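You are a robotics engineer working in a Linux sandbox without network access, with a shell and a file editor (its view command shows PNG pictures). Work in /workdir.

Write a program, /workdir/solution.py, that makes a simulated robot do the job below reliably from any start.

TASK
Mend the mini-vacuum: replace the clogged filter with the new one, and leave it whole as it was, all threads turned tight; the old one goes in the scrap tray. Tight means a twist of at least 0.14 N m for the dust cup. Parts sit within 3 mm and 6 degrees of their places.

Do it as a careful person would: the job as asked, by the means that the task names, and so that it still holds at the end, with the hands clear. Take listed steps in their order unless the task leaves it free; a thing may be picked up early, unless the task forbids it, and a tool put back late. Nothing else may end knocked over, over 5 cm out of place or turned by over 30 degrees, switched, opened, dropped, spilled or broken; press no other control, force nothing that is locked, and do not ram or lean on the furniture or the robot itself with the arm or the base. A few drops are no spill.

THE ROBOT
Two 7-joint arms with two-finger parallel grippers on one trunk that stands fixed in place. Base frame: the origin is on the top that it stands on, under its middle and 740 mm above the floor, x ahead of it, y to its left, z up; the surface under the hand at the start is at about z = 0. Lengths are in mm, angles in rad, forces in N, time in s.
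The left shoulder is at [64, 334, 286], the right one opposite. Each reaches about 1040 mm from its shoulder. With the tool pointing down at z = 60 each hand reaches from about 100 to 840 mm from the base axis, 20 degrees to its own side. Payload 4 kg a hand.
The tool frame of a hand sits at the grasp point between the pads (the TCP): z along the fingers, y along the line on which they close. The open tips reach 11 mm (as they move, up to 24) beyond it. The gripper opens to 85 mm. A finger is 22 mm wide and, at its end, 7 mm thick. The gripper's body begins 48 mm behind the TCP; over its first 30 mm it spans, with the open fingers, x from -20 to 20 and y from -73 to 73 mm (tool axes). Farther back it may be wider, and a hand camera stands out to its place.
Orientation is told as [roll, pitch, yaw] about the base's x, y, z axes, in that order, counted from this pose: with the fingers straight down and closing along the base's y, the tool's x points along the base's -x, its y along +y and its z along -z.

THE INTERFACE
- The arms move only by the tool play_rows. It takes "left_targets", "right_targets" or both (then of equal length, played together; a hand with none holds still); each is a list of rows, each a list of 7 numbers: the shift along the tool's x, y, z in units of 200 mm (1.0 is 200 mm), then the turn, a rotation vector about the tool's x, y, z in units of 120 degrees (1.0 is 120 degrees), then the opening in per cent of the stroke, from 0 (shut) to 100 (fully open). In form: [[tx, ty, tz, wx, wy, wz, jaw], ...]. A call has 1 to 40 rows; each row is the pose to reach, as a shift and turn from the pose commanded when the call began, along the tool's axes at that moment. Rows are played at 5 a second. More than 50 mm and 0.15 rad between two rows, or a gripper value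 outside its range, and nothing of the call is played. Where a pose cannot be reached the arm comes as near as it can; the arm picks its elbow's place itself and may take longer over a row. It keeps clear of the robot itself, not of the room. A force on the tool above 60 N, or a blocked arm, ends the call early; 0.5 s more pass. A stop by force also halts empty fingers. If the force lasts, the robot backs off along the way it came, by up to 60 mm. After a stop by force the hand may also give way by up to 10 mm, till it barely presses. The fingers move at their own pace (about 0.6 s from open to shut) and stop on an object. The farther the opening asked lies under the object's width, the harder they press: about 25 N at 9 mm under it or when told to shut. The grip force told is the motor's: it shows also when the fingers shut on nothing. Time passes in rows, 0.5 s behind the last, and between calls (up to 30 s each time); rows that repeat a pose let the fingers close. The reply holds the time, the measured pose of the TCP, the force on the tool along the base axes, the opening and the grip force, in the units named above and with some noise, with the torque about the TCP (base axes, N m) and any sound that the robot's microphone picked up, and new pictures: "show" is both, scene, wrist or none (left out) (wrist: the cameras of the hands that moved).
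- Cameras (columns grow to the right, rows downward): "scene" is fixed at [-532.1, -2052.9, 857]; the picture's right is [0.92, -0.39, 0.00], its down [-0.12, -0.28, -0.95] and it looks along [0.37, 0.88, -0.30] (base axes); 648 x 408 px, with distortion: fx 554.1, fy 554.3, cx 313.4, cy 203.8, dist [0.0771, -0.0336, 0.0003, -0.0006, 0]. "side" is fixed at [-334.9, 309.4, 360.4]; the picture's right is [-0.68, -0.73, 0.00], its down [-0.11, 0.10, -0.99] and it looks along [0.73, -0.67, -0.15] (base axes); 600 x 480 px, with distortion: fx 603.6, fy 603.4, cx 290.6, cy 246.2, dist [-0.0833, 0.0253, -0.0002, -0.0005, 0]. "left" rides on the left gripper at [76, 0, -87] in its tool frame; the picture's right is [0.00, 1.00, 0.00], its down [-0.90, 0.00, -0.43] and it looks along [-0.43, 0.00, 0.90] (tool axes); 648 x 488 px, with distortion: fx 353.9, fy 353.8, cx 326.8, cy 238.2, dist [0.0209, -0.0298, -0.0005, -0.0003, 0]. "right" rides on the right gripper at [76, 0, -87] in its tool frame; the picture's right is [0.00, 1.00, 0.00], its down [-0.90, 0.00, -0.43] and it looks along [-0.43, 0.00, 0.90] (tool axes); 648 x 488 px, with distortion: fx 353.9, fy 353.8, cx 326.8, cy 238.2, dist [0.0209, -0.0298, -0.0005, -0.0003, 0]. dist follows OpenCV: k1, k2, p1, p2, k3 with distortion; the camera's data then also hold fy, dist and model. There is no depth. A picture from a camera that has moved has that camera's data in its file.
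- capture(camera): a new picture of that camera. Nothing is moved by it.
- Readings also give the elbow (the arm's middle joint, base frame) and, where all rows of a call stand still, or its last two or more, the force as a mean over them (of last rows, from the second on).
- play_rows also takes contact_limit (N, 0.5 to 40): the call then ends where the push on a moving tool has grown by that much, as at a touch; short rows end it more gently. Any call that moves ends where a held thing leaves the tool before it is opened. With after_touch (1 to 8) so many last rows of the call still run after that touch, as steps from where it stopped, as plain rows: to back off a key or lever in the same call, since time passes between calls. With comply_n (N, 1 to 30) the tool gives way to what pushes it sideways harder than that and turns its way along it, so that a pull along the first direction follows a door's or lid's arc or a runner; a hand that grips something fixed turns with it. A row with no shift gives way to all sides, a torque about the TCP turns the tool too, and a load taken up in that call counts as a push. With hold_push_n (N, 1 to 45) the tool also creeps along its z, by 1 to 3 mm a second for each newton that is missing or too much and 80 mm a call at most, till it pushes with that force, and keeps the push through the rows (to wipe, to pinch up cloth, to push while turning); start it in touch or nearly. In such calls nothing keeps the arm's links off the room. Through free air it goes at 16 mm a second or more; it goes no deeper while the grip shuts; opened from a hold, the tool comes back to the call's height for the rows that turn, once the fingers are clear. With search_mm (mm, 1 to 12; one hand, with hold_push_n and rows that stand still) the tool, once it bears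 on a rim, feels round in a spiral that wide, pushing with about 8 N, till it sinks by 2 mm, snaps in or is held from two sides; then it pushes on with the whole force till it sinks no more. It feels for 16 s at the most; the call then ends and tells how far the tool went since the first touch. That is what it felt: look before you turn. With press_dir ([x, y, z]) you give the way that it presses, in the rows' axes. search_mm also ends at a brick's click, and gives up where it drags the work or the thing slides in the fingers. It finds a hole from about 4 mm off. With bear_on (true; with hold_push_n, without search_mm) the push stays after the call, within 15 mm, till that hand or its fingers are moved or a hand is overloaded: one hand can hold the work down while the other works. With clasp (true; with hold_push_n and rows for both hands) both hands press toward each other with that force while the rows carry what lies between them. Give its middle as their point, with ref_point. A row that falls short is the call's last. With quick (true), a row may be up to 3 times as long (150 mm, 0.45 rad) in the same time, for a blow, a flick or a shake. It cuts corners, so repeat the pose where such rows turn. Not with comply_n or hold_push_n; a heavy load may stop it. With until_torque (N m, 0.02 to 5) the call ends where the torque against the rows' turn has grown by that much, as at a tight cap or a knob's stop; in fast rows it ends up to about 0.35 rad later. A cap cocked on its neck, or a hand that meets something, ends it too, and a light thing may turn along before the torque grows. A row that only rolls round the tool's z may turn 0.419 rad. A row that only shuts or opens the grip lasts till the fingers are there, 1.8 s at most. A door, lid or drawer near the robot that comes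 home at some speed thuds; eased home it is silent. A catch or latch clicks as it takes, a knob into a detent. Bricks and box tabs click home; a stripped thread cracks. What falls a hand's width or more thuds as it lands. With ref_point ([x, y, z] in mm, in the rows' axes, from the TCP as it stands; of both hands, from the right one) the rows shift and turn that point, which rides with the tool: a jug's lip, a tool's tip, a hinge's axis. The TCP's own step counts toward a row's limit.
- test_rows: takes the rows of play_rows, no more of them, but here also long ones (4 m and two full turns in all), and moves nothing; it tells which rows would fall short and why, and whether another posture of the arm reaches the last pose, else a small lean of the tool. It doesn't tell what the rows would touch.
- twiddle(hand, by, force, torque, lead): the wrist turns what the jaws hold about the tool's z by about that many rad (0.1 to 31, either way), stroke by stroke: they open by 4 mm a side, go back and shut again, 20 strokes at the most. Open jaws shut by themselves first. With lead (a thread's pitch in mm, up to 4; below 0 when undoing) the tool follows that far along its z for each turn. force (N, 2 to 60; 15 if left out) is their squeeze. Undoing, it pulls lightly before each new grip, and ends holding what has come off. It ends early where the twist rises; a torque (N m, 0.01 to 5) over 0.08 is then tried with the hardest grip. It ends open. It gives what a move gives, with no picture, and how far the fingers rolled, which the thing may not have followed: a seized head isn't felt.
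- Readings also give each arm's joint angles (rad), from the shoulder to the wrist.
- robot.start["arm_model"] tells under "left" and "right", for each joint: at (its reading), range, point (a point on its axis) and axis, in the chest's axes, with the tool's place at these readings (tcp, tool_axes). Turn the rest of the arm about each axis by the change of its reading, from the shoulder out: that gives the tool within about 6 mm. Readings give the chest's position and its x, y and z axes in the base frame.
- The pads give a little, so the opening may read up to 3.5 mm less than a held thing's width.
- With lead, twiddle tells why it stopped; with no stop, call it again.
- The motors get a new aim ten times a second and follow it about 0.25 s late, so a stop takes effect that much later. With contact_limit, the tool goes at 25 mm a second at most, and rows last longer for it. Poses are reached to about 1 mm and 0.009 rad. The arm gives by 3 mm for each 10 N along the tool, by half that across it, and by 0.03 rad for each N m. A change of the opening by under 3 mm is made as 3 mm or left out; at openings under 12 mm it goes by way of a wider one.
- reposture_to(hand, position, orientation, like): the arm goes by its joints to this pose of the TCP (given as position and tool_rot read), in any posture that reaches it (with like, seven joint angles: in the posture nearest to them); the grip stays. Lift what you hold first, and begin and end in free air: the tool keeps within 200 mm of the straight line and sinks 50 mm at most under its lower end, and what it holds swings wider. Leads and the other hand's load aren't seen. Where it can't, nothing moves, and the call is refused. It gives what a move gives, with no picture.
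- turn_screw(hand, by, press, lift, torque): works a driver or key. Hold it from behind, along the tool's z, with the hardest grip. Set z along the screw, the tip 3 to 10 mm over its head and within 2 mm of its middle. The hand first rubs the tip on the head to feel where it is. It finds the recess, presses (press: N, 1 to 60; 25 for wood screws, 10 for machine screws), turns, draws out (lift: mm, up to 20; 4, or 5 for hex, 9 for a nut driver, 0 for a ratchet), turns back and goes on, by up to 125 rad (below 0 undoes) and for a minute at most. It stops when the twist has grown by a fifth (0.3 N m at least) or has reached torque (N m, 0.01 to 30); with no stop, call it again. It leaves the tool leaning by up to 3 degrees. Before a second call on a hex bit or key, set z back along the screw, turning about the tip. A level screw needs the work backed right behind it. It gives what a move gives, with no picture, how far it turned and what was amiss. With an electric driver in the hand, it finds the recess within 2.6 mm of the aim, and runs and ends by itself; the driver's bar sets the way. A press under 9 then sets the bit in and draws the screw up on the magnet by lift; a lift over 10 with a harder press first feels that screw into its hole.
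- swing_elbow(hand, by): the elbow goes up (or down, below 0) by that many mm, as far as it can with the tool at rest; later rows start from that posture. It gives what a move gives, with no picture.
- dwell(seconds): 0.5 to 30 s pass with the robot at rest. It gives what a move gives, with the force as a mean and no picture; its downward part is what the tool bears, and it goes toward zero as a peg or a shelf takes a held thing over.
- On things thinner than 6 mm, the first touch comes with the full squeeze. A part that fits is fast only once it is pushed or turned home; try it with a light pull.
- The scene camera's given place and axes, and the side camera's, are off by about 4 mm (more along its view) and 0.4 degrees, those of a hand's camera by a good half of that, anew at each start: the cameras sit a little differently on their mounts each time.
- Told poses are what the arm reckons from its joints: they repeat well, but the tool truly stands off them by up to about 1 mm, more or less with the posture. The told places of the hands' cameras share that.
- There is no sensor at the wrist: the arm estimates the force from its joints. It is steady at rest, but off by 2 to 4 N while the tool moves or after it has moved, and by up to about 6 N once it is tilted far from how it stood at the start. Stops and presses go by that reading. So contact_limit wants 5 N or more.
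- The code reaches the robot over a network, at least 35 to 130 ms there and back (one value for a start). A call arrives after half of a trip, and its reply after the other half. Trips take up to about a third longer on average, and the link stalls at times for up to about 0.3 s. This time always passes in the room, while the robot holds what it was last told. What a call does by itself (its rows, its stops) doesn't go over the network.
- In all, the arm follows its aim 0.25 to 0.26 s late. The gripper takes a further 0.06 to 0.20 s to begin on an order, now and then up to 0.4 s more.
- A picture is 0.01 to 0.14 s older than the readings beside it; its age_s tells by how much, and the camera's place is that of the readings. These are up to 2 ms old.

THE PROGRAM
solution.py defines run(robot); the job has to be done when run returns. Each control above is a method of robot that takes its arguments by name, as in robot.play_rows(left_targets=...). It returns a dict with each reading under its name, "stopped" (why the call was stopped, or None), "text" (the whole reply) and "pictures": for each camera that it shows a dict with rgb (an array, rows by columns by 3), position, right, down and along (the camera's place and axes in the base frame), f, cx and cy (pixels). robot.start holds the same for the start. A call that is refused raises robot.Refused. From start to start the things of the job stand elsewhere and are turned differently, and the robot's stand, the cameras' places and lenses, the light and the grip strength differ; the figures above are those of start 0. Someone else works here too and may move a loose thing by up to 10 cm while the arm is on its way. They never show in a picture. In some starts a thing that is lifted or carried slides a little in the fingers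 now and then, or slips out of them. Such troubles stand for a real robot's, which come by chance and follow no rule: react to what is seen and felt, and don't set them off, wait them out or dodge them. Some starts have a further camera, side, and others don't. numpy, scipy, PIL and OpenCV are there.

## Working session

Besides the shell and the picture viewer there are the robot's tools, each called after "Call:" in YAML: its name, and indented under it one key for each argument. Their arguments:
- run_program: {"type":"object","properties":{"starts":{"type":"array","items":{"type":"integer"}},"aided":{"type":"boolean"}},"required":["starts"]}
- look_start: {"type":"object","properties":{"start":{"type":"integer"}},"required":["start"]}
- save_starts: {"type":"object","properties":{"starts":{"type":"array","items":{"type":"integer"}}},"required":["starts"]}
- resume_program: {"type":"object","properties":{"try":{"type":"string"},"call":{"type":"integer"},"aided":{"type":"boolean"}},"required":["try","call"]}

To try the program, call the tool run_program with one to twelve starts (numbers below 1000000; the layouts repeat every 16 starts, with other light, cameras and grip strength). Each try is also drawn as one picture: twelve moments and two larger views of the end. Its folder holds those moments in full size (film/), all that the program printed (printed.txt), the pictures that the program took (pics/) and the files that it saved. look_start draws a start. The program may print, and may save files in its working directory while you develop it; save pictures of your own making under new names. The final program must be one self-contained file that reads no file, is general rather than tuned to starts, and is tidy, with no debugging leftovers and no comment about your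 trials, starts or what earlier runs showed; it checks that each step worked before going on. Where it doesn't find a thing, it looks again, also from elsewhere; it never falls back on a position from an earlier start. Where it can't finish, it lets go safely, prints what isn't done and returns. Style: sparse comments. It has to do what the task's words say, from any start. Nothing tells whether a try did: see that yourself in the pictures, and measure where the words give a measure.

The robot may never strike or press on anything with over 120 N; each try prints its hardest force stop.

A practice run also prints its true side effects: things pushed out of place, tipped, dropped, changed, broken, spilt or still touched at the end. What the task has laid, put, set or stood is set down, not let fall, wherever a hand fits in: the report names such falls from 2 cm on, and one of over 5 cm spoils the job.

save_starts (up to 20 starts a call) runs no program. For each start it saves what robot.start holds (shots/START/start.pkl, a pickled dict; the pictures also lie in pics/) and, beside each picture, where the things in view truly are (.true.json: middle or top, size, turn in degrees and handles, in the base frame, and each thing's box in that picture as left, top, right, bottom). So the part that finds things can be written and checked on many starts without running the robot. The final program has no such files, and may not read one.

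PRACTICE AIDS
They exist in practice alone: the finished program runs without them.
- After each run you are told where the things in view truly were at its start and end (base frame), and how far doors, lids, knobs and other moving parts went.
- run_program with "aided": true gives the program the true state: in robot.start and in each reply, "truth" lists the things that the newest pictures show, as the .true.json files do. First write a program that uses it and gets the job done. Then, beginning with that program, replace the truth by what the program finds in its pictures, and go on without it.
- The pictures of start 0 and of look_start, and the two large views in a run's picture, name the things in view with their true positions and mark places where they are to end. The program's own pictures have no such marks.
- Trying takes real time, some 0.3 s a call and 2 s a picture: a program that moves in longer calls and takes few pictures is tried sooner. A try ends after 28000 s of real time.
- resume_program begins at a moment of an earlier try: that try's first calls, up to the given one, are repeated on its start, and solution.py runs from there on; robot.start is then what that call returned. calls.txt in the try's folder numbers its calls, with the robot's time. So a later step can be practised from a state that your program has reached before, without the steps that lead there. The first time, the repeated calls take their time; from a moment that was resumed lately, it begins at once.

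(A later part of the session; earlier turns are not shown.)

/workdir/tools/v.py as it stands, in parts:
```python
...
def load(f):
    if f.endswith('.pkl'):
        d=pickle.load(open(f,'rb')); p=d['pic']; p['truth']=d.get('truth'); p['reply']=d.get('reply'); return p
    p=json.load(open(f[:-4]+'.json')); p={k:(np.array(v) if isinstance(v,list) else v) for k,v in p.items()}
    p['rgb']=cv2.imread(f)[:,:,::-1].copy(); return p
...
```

View /workdir/view/z.png

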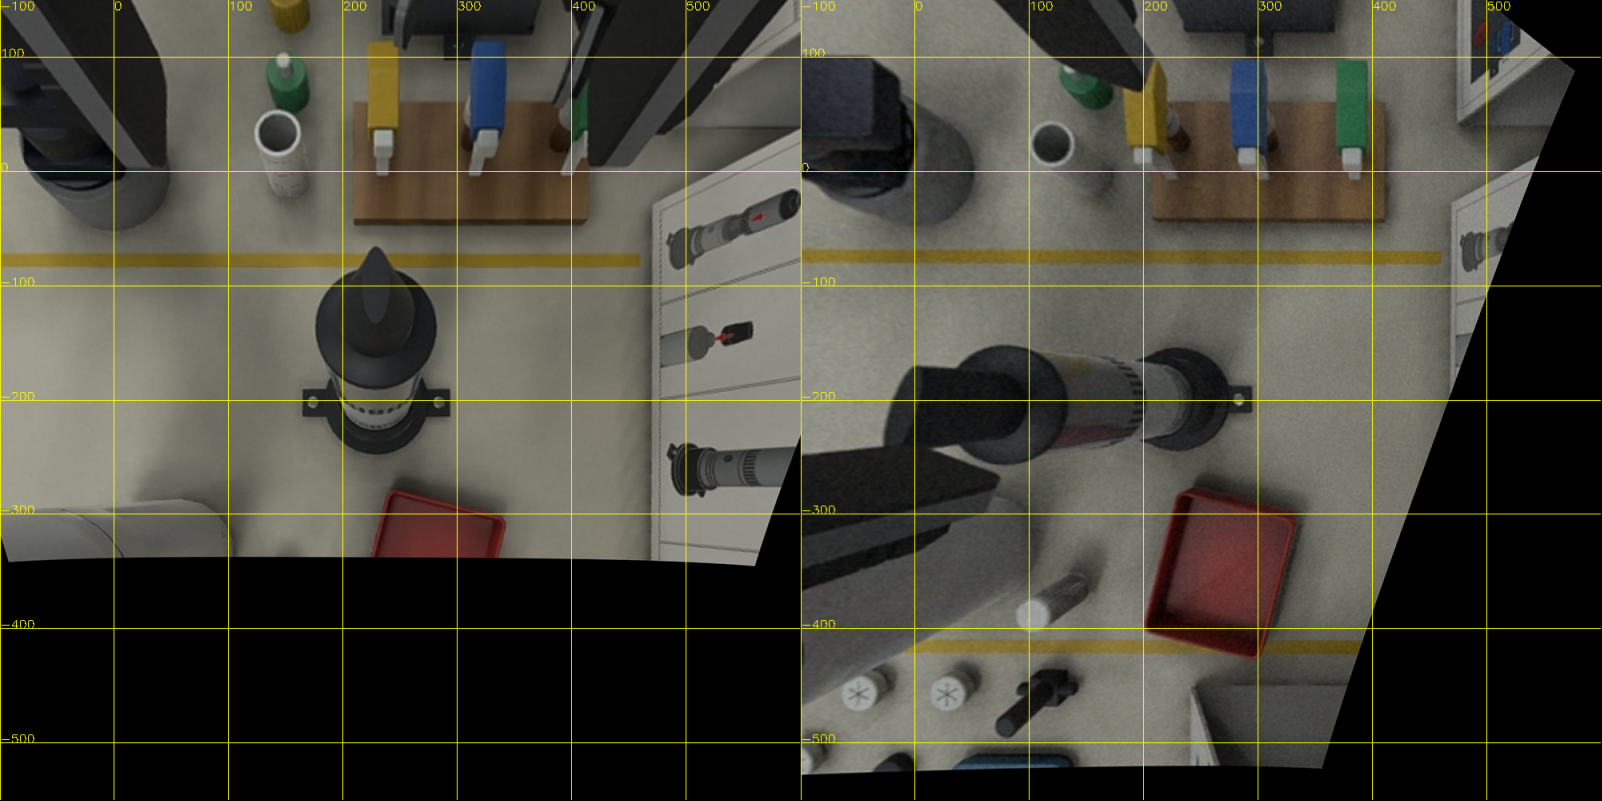

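```bash
cd /workdir; ls; cat lib0.py; cat ex.py; cat tools/v.py; cat tools/kin.py; cat tools/mont.py
```

```text
ex.py
lib0.py
pics
runs
shots
solution.py
start0
tools
view
import numpy as np, cv2, pickle
from scipy.spatial.transform import Rotation as Rot
R0=np.diag([-1.,1.,-1.])
def rpy2R(r): return Rot.from_euler('xyz',r).as_matrix()@R0
def R2rpy(R): return Rot.from_matrix(R@R0).as_euler('xyz')
def rv(v): return Rot.from_rotvec(v).as_matrix()
def lg(R): return Rot.from_matrix(R).as_rotvec()
def ori(yaw=0,tilt=0):
    return rv([0,0,np.radians(yaw)])@rv([0,-np.radians(tilt),0])@R0
class B:
    def __init__(s,robot):
        s.r=robot; s.last=robot.start; s.n=0; s.cmd={}; s.jaw={}; s.log=[]
        for h in('left','right'): s.sync(h); s.jaw[h]=min(100,s.last[h+'_opening']/.85)
    def pose(s,h): return np.array(s.last[h+'_position'],float), rpy2R(s.last[h+'_tool_rot'])
    def sync(s,h): s.cmd[h]=s.pose(h)
    def note(s,tag,h,full=False):
        l=s.last
        print(f"[{tag}] t={l['t']} p={l[h+'_position']} r={l[h+'_tool_rot']} F={l[h+'_ft_force']} T={l[h+'_ft_torque']} o={l[h+'_opening']} ff={l[h+'_finger_force']} q7={l[h+'_joint angles'][6]}")
        extra=[x for x in l['text'].split('\n') if not x.startswith(('left_','right_','chest','t:')) and 'joints allow' not in x]
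        if extra: print('      ',extra)
    def rows(s,h,poses,jaws,tag='',**kw):
        p0,Q=s.cmd[h]
        rows=[list(Q.T@(p-p0)/200)+list(lg(Q.T@R)/np.radians(120))+[float(j)] for (p,R),j in zip(poses,jaws)]
        s.last=s.r.play_rows(**{h+'_targets':[[float(x) for x in r] for r in rows]},**kw)
        s.jaw[h]=jaws[-1]
        if s.last['stopped'] or 'out of reach' in s.last['text'] or kw.get('hold_push_n') or kw.get('comply_n'): s.sync(h)
        else: s.cmd[h]=poses[-1]
        s.note(tag,h)
        return s.last
    def move(s,h,p=None,R=None,jaw=None,step=40,astep=.14,hold=0,tag='move',**kw):
        p0,Q=s.cmd[h]
        p=p0 if p is None else np.array(p,float); R=Q if R is None else R
        w=lg(Q.T@R); n=int(max(1,np.ceil(np.linalg.norm(p-p0)/step),np.ceil(np.linalg.norm(w)/astep)))
        P=[(p0+(p-p0)*k/n,Q@rv(w*k/n)) for k in range(1,n+1)]+[(p,R)]*hold
        j=s.jaw[h] if jaw is None else jaw/.85
        for i in range(0,len(P),40):
            r=s.rows(h,P[i:i+40],[min(100,j)]*len(P[i:i+40]),tag=tag,**kw)
            if r['stopped']: break
        return r
    def rel(s,h,d,**kw): return s.move(h,s.cmd[h][0]+np.array(d,float),**kw)
    def call(s,name,h,**kw):
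        s.last=getattr(s.r,name)(hand=h,**kw); s.sync(h); s.note(name,h); return s.last
    def cap(s,c,name):
        r=s.r.capture(camera=c); p=r['pictures'][c]
        pickle.dump({'pic':p,'truth':r.get('truth'),'reply':{k:v for k,v in r.items() if k!='pictures'}},open(name+'.pkl','wb'))
        cv2.imwrite(name+'.png',np.ascontiguousarray(p['rgb'][:,:,::-1]))
        return r

    def tr(s,r=None):
        r=r or s.last
        o=[]
        for t in r.get('truth') or []:
            if 'centre' in t and not any(k in t['name'] for k in('leaflet','new f','dust','nozzle','tray','spray','peg','swivel','switch','collar','dosing','cloth','mop')): o.append(f"{t['name'][:14]} {t['centre']} y{t.get('yaw')} t{t.get('tilt')}"+(f" {t['size']}" if t['name'] not in s.seen else '')); s.seen.add(t['name'])
        print('      TRUE','; '.join(o))
    seen=set()
def frame(z,x):
    z=np.array(z,float); z/=np.linalg.norm(z); x=np.array(x,float); x=x-z*(x@z); x/=np.linalg.norm(x)
    return np.column_stack([x,np.cross(z,x),z])
class Arm:
    def __init__(s,start,h):
        m=start['arm_model'][h]; c=np.array(start['chest position'])
        s.q0=np.array(m['at']); s.lim=np.array(m['range']); s.P=np.array(m['point'])+c; s.A=np.array(m['axis']); s.A/=np.linalg.norm(s.A,axis=1)[:,None]
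        s.tcp=np.array(m['tcp'])+c; s.R=np.array(m['tool_axes']).T
    def fk(s,q):
        R=np.eye(3); t=np.zeros(3); P=[];A=[]
        for i in range(7):
            P.append(R@s.P[i]+t); A.append(R@s.A[i]); E=rv(s.A[i]*(q[i]-s.q0[i])); t=t+R@(s.P[i]-E@s.P[i]); R=R@E
        return R@s.tcp+t,R@s.R,np.array(P),np.array(A)
    def ik(s,p,R,q,it=60,m=.05):
        q=np.array(q,float)
        for _ in range(it):
            a,Q,P,A=s.fk(q); e=np.r_[(p-a)/300,lg(R@Q.T)]
            if np.abs(e).max()<1e-3: return q
            J=np.vstack([np.cross(A,a-P).T/300,A.T]); d=J.T@np.linalg.solve(J@J.T+1e-3*np.eye(6),e)
            q=np.clip(q+d*min(1,.4/np.abs(d).max()),s.lim[:,0]+m,s.lim[:,1]-m)
        return None
def run(robot):
    b=B(robot)
    b.jaw={'left':0,'right':70}
    C=np.array([229.2,-199.8,0]); R=ori(70,0)
    b.move('left',jaw=85,hold=3)
    b.move('right',C+[0,0,158],jaw=55,step=20,hold=2)
    b.move('right',jaw=0,hold=4)
    b.rel('right',[0,0,66],step=15)
    b.move('right',[340,-250,230]); b.move('right',[340,-250,50],step=30); b.move('right',[340,-250,30],step=2,contact_limit=5)
    b.move('right',jaw=46,hold=3); b.rel('right',[0,0,190])
    b.move('right',C+[0,0,230]); b.move('right',C+[0,0,160],step=20,hold=2)
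    b.move('right',jaw=0,hold=4); b.tr(b.cap('left','l0')); C[:2]=b.pose('right')[0][:2]
    b.rel('right',[0,0,14],step=7,hold=1)
    print('-----')
    for off in [(0,0),(1,0),(0,1),(-1.5,0),(0,-1.5),(2.5,0)]:
        b.move('right',C+[*off,173],hold=1,tag=str(off))
        b.move('right',C+[*off,155],step=2,contact_limit=6)
        if b.pose('right')[0][2]>163:
            b.move('right',hold=2,hold_push_n=8,search_mm=4,tag='search'); b.tr(b.cap('left','l1'))
        b.rel('right',[0,0,12],step=7)
import numpy as np, cv2, pickle, json
def load(f):
    if f.endswith('.pkl'):
        d=pickle.load(open(f,'rb')); p=d['pic']; p['truth']=d.get('truth'); p['reply']=d.get('reply'); return p
    p=json.load(open(f[:-4]+'.json')); p={k:(np.array(v) if isinstance(v,list) else v) for k,v in p.items()}
    p['rgb']=cv2.imread(f)[:,:,::-1].copy(); return p
def proj(p,X):
    X=np.asarray(X,float); M=np.array([p['right'],p['down'],p['along']]); c=(X-p['position'])@M.T
    x,y=c[...,0]/c[...,2],c[...,1]/c[...,2]; k1,k2,p1,p2,k3=p['dist']; r=x*x+y*y; g=1+k1*r+k2*r*r+k3*r**3
    return np.stack([p['f']*(x*g+2*p1*x*y+p2*(r+2*x*x))+p['cx'],p['fy']*(y*g+p1*(r+2*y*y)+2*p2*x*y)+p['cy']],-1)
def ray(p,uv):
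    K=np.array([[p['f'],0,p['cx']],[0,p['fy'],p['cy']],[0,0,1]]); n=cv2.undistortPoints(np.array(uv,float).reshape(-1,1,2),K,np.array(p['dist'])).reshape(-1,2)
    return n[:,:1]*p['right']+n[:,1:]*p['down']+p['along']
def ortho(p,c,z0,z1,w=50,s=5):
    """picture resampled on the vertical plane through c that faces the camera, with mm grid"""
    d=np.array([c[0],c[1],0.])-p['position']; d[2]=0; d/=np.linalg.norm(d); e=np.array([d[1],-d[0],0])
    u=np.arange(-w,w,1/s); z=np.arange(z1,z0,-1/s)
    X=np.array([c[0],c[1],0.])+u[None,:,None]*e+z[:,None,None]*np.array([0,0,1.])
    m=proj(p,X).astype(np.float32); im=cv2.remap(p['rgb'][:,:,::-1].copy(),m[...,0],m[...,1],cv2.INTER_CUBIC)
    im=np.clip(255*(im/255.)**.65,0,255).astype(np.uint8)
    for zz in range(int(np.ceil(z0/10)*10),int(z1),10):
        y=int((z1-zz)*s); cv2.line(im,(0,y),(25,y),(0,255,255),1); cv2.line(im,(im.shape[1]-25,y),(im.shape[1],y),(0,255,255),1); cv2.putText(im,str(zz),(26,y+4),0,.4,(0,255,255),1)
    for uu in range(-w,w,10):
        x=int((uu+w)*s); cv2.line(im,(x,0),(x,12),(0,255,255),1); cv2.putText(im,str(uu),(x-8,24),0,.4,(0,255,255),1)
    return im
import numpy as np, pickle
from scipy.spatial.transform import Rotation as Rot
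R0=np.diag([-1.,1.,-1.])
def rv(v):
    a=np.linalg.norm(v)
    if a<1e-12: return np.eye(3)
    x,y,z=v/a; K=np.array([[0,-z,y],[z,0,-x],[-y,x,0]]); return np.eye(3)+np.sin(a)*K+(1-np.cos(a))*K@K
def lg(R): return Rot.from_matrix(R).as_rotvec()
def frame(z,x):
    z=np.array(z,float); z/=np.linalg.norm(z); x=np.array(x,float); x=x-z*(x@z); x/=np.linalg.norm(x)
    return np.column_stack([x,np.cross(z,x),z])
class Arm:
    def __init__(s,start,h):
        m=start['arm_model'][h]; c=np.array(start['chest position'])
        s.q0=np.array(m['at']); s.lim=np.array(m['range']); s.P=np.array(m['point'])+c; s.A=np.array(m['axis']); s.A/=np.linalg.norm(s.A,axis=1)[:,None]
        s.tcp=np.array(m['tcp'])+c; s.R=np.array(m['tool_axes']).T
    def fk(s,q):
        R=np.eye(3); t=np.zeros(3); P=[];A=[]
        for i in range(7):
            P.append(R@s.P[i]+t); A.append(R@s.A[i]); E=rv(s.A[i]*(q[i]-s.q0[i])); t=t+R@(s.P[i]-E@s.P[i]); R=R@E
        return R@s.tcp+t,R@s.R,np.array(P),np.array(A)
    def ik(s,p,R,q,it=60,m=.05):
        q=np.array(q,float)
        for _ in range(it):
            a,Q,P,A=s.fk(q); e=np.r_[(p-a)/300,lg(R@Q.T)]
            if np.abs(e).max()<1e-3: return q
            J=np.vstack([np.cross(A,a-P).T/300,A.T]); d=J.T@np.linalg.solve(J@J.T+1e-3*np.eye(6),e)
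            q=np.clip(q+d*min(1,.4/np.abs(d).max()),s.lim[:,0]+m,s.lim[:,1]-m)
        return None
import cv2, numpy as np, sys
def mont(files,out,cols=4,w=480,h=360):
    ims=[]
    for f in files:
        im=cv2.imread(f)
        if im is None: im=np.zeros((h,w,3),np.uint8)
        s=min(w/im.shape[1],h/im.shape[0]); im=cv2.resize(im,None,fx=s,fy=s,interpolation=cv2.INTER_AREA if s<1 else cv2.INTER_CUBIC)
        c=np.zeros((h,w,3),np.uint8); c[:min(h,im.shape[0]),:min(w,im.shape[1])]=im[:h,:w]
        cv2.putText(c,f[-32:],(4,14),0,0.45,(0,255,255),1)
        ims.append(c)
    while len(ims)%cols: ims.append(np.zeros((h,w,3),np.uint8))
    cv2.imwrite(out,np.vstack([np.hstack(ims[i:i+cols]) for i in range(0,len(ims),cols)]))
if __name__=='__main__':
    mont(sys.argv[5:],sys.argv[1],int(sys.argv[2]),int(sys.argv[3]),int(sys.argv[4]))
```

```bash
cd /workdir; ls runs; ls shots shots/0 shots/0/pics; python3 -c "
import json,glob
f=sorted(glob.glob('shots/0/pics/*.true.json'))[0]
d=json.load(open(f))
for t in d['things']: print(t)
"
```

```text
002_start0
003_start0
004_start0
005_start0
006_start0
007_start0
008_start0
009_start0
010_start0
011_start0
012_start0
013_start0
014_start0
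015_start0
016_start0
shots:
0
1
10
11
12
13
14
15
2
3
4
5
6
7
8
9

shots/0:
pics
start.pkl

shots/0/pics:
000_left.json
000_left.png
000_left.true.json
000_right.json
000_right.png
000_right.true.json
000_scene.json
000_scene.png
000_scene.true.json
000_side.json
000_side.png
000_side.true.json
{'name': 'vacuum motor unit', 'centre': [230.0, -200.0, 69.0], 'size': [56.0, 56.0, 121.0], 'yaw': -90.0, 'tilt': 0, 'foot_top_z': [8.0, 129.0], 'box': [147, -21, 198, 32]}
{'name': 'new filter', 'centre': [144.0, -363.0, 30.0], 'size': [26.0, 26.0, 60.0], 'yaw': -21.0, 'tilt': 0, 'foot_top_z': [0.0, 60.0]}
{'name': 'dust cup', 'centre': [230.0, -200.0, 168.0], 'size': [56.0, 56.0, 100.0], 'yaw': -90.0, 'tilt': 0, 'foot_top_z': [118.0, 218.0], 'box': [65, -21, 172, 27]}
{'name': 'crevice nozzle', 'centre': [230.0, -200.0, 227.0], 'size': [32.0, 32.0, 45.0], 'yaw': -90.0, 'tilt': 0, 'foot_top_z': [204.0, 249.0], 'box': [65, -20, 113, -4]}
{'name': 'scrap', 'top': [274.0, -344.0, 4.0], 'size': [114.0, 94.0], 'yaw': -104.0}
{'name': 'light switch rocker', 'centre': [685.0, -650.0, 453.0], 'handles': [[685.0, -650.0, 433.0]], 'moves': 'turns', 'axis': [0.0, -1.0, 0.0], 'pivot': [686.0, -650.0, 453.0], 'now': 7.0, 'shut_open': [-7.0, 7.0]}
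{'name': 'mophead leaflet', 'centre': [339.0, -660.0, 133.0], 'size': [420.0, 193.0, 265.0], 'yaw': -90.0, 'tilt': 0, 'foot_top_z': [0.0, 265.0], 'box': [-15, 22, 48, 169]}
{'name': 'green spray head', 'centre': [385.0, 9.0, 56.0], 'size': [75.0, 23.0, 56.0], 'yaw': -90.0, 'tilt': 3, 'foot_top_z': [26.0, 86.0], 'box': [319, 131, 378, 155]}
{'name': 'blue spray head', 'centre': [310.0, 9.0, 56.0], 'size': [75.0, 23.0, 56.0], 'yaw': -90.0, 'tilt': 3, 'foot_top_z': [26.0, 86.0], 'box': [318, 69, 382, 90]}
{'name': 'scrap tray', 'centre': [274.0, -344.0, 15.0], 'size': [120.0, 100.0, 30.0], 'yaw': -104.0, 'tilt': 0, 'foot_top_z': [0.0, 30.0], 'box': [17, -10, 130, 101]}
{'name': 'yellow spray head', 'centre': [235.0, 9.0, 56.0], 'size': [75.0, 23.0, 56.0], 'yaw': -90.0, 'tilt': 3, 'foot_top_z': [26.0, 86.0], 'box': [318, -9, 388, 21]}
{'name': 'vacuum leaflet', 'centre': [563.0, -239.0, 133.0], 'size': [420.0, 193.0, 265.0], 'yaw': -90.0, 'tilt': 0, 'foot_top_z': [0.0, 265.0], 'box': [-15, 189, 322, 399]}
{'name': 'peg board', 'centre': [310.0, 5.0, 26.0], 'size': [100.0, 200.0, 51.0], 'yaw': -90.0, 'tilt': 0, 'foot_top_z': [0.0, 51.0], 'box': [307, -11, 388, 154]}
{'name': 'swivel post', 'centre': [120.0, -450.0, 28.0], 'size': [49.0, 26.0, 56.0], 'yaw': 0.0, 'tilt': 0, 'foot_top_z': [0.0, 56.0]}
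```

```bash
cd /workdir; python3 tools/mont.py view/a.png 2 800 560 start0/pics/000_scene.png start0/pics/000_side.png start0/pics/000_right.png start0/pics/000_left.png; for r in runs/0*; do echo $r $(ls $r | tr '\n' ' '); done
```

```text
runs/002_start0 calls.txt film film.png leafA.pkl leafA.png leafB.pkl leafB.png pics printed.txt solution.py vacA.pkl vacA.png vacB.pkl vacB.png
runs/003_start0 calls.txt film film.png obs0.pkl obs0.png obs1.pkl obs1.png obs2.pkl obs2.png pics printed.txt solution.py top0.pkl top0.png top1.pkl top1.png
runs/004_start0 calls.txt film film.png o0.pkl o0.png o1.pkl o1.png o2.pkl o2.png pics printed.txt r2.pkl r2.png solution.py
runs/005_start0 calls.txt film film.png g0.pkl g0.png g100.pkl g100.png g110.pkl g110.png g130.pkl g130.png g160.pkl g160.png g205.pkl g205.png g250.pkl g250.png g295.pkl g295.png g340.pkl g340.png g93.pkl g93.png g96.pkl g96.png pics printed.txt solution.py
runs/006_start0 calls.txt film film.png pics printed.txt solution.py
runs/007_start0 calls.txt film film.png h0.pkl h0.png h1.pkl h1.png h2.pkl h2.png h3.pkl h3.png pics printed.txt solution.py
runs/008_start0 calls.txt film film.png g0.pkl g0.png obs0.pkl obs0.png obs1.pkl obs1.png pics printed.txt r0.pkl r0.png s0.pkl s0.png solution.py
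runs/009_start0 calls.txt film film.png g100.pkl g100.png g130.pkl g130.png g250.pkl g250.png g340.pkl g340.png pics printed.txt solution.py
runs/010_start0 calls.txt film film.png g0.pkl g0.png g1.pkl g1.png pics printed.txt solution.py
runs/011_start0 calls.txt film film.png l0.pkl l0.png l1.pkl l1.png pics printed.txt r0.pkl r0.png r1.pkl r1.png r2.pkl r2.png r3.pkl r3.png solution.py
runs/012_start0 calls.txt film film.png l0.pkl l0.png l1.pkl l1.png l2.pkl l2.png pics printed.txt r0.pkl r0.png r1.pkl r1.png r2.pkl r2.png r3.pkl r3.png solution.py
runs/013_start0 calls.txt film film.png l0.pkl l0.png l1.pkl l1.png l2.pkl l2.png l3.pkl l3.png l4.pkl l4.png pics printed.txt r2.pkl r2.png solution.py
runs/014_start0 calls.txt film film.png l0.pkl l0.png l1.pkl l1.png l2.pkl l2.png l3.pkl l3.png pics printed.txt solution.py
runs/015_start0 calls.txt film film.png l2.pkl l2.png l3.pkl l3.png l4.pkl l4.png l5.pkl l5.png pics printed.txt solution.py
runs/016_start0 calls.txt film film.png l0.pkl l0.png pics printed.txt solution.py
```

View /workdir/view/a.png

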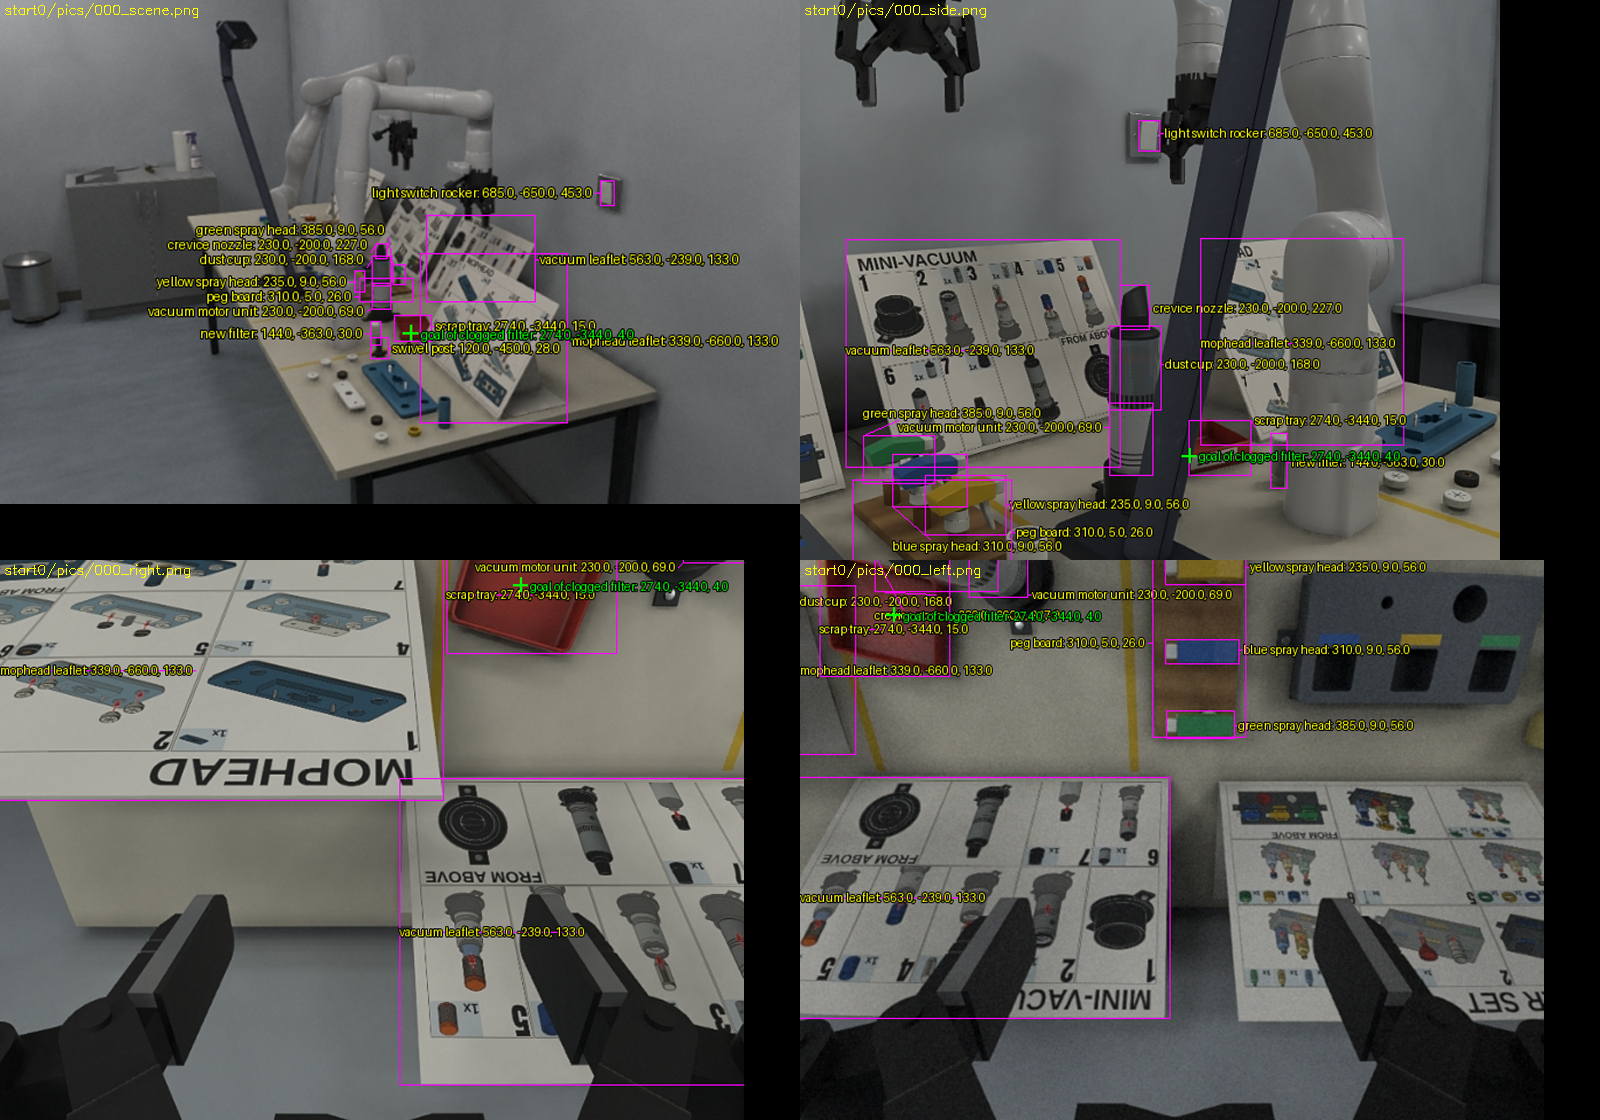

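```bash
cd /workdir; python3 tools/mont.py view/a.png 3 648 488 runs/003_start0/top0.png runs/008_start0/r0.png runs/011_start0/r1.png runs/012_start0/r1.png runs/012_start0/r3.png runs/013_start0/r2.png runs/013_start0/l0.png runs/013_start0/l2.png runs/014_start0/l1.png
```

```text
(no output)
```

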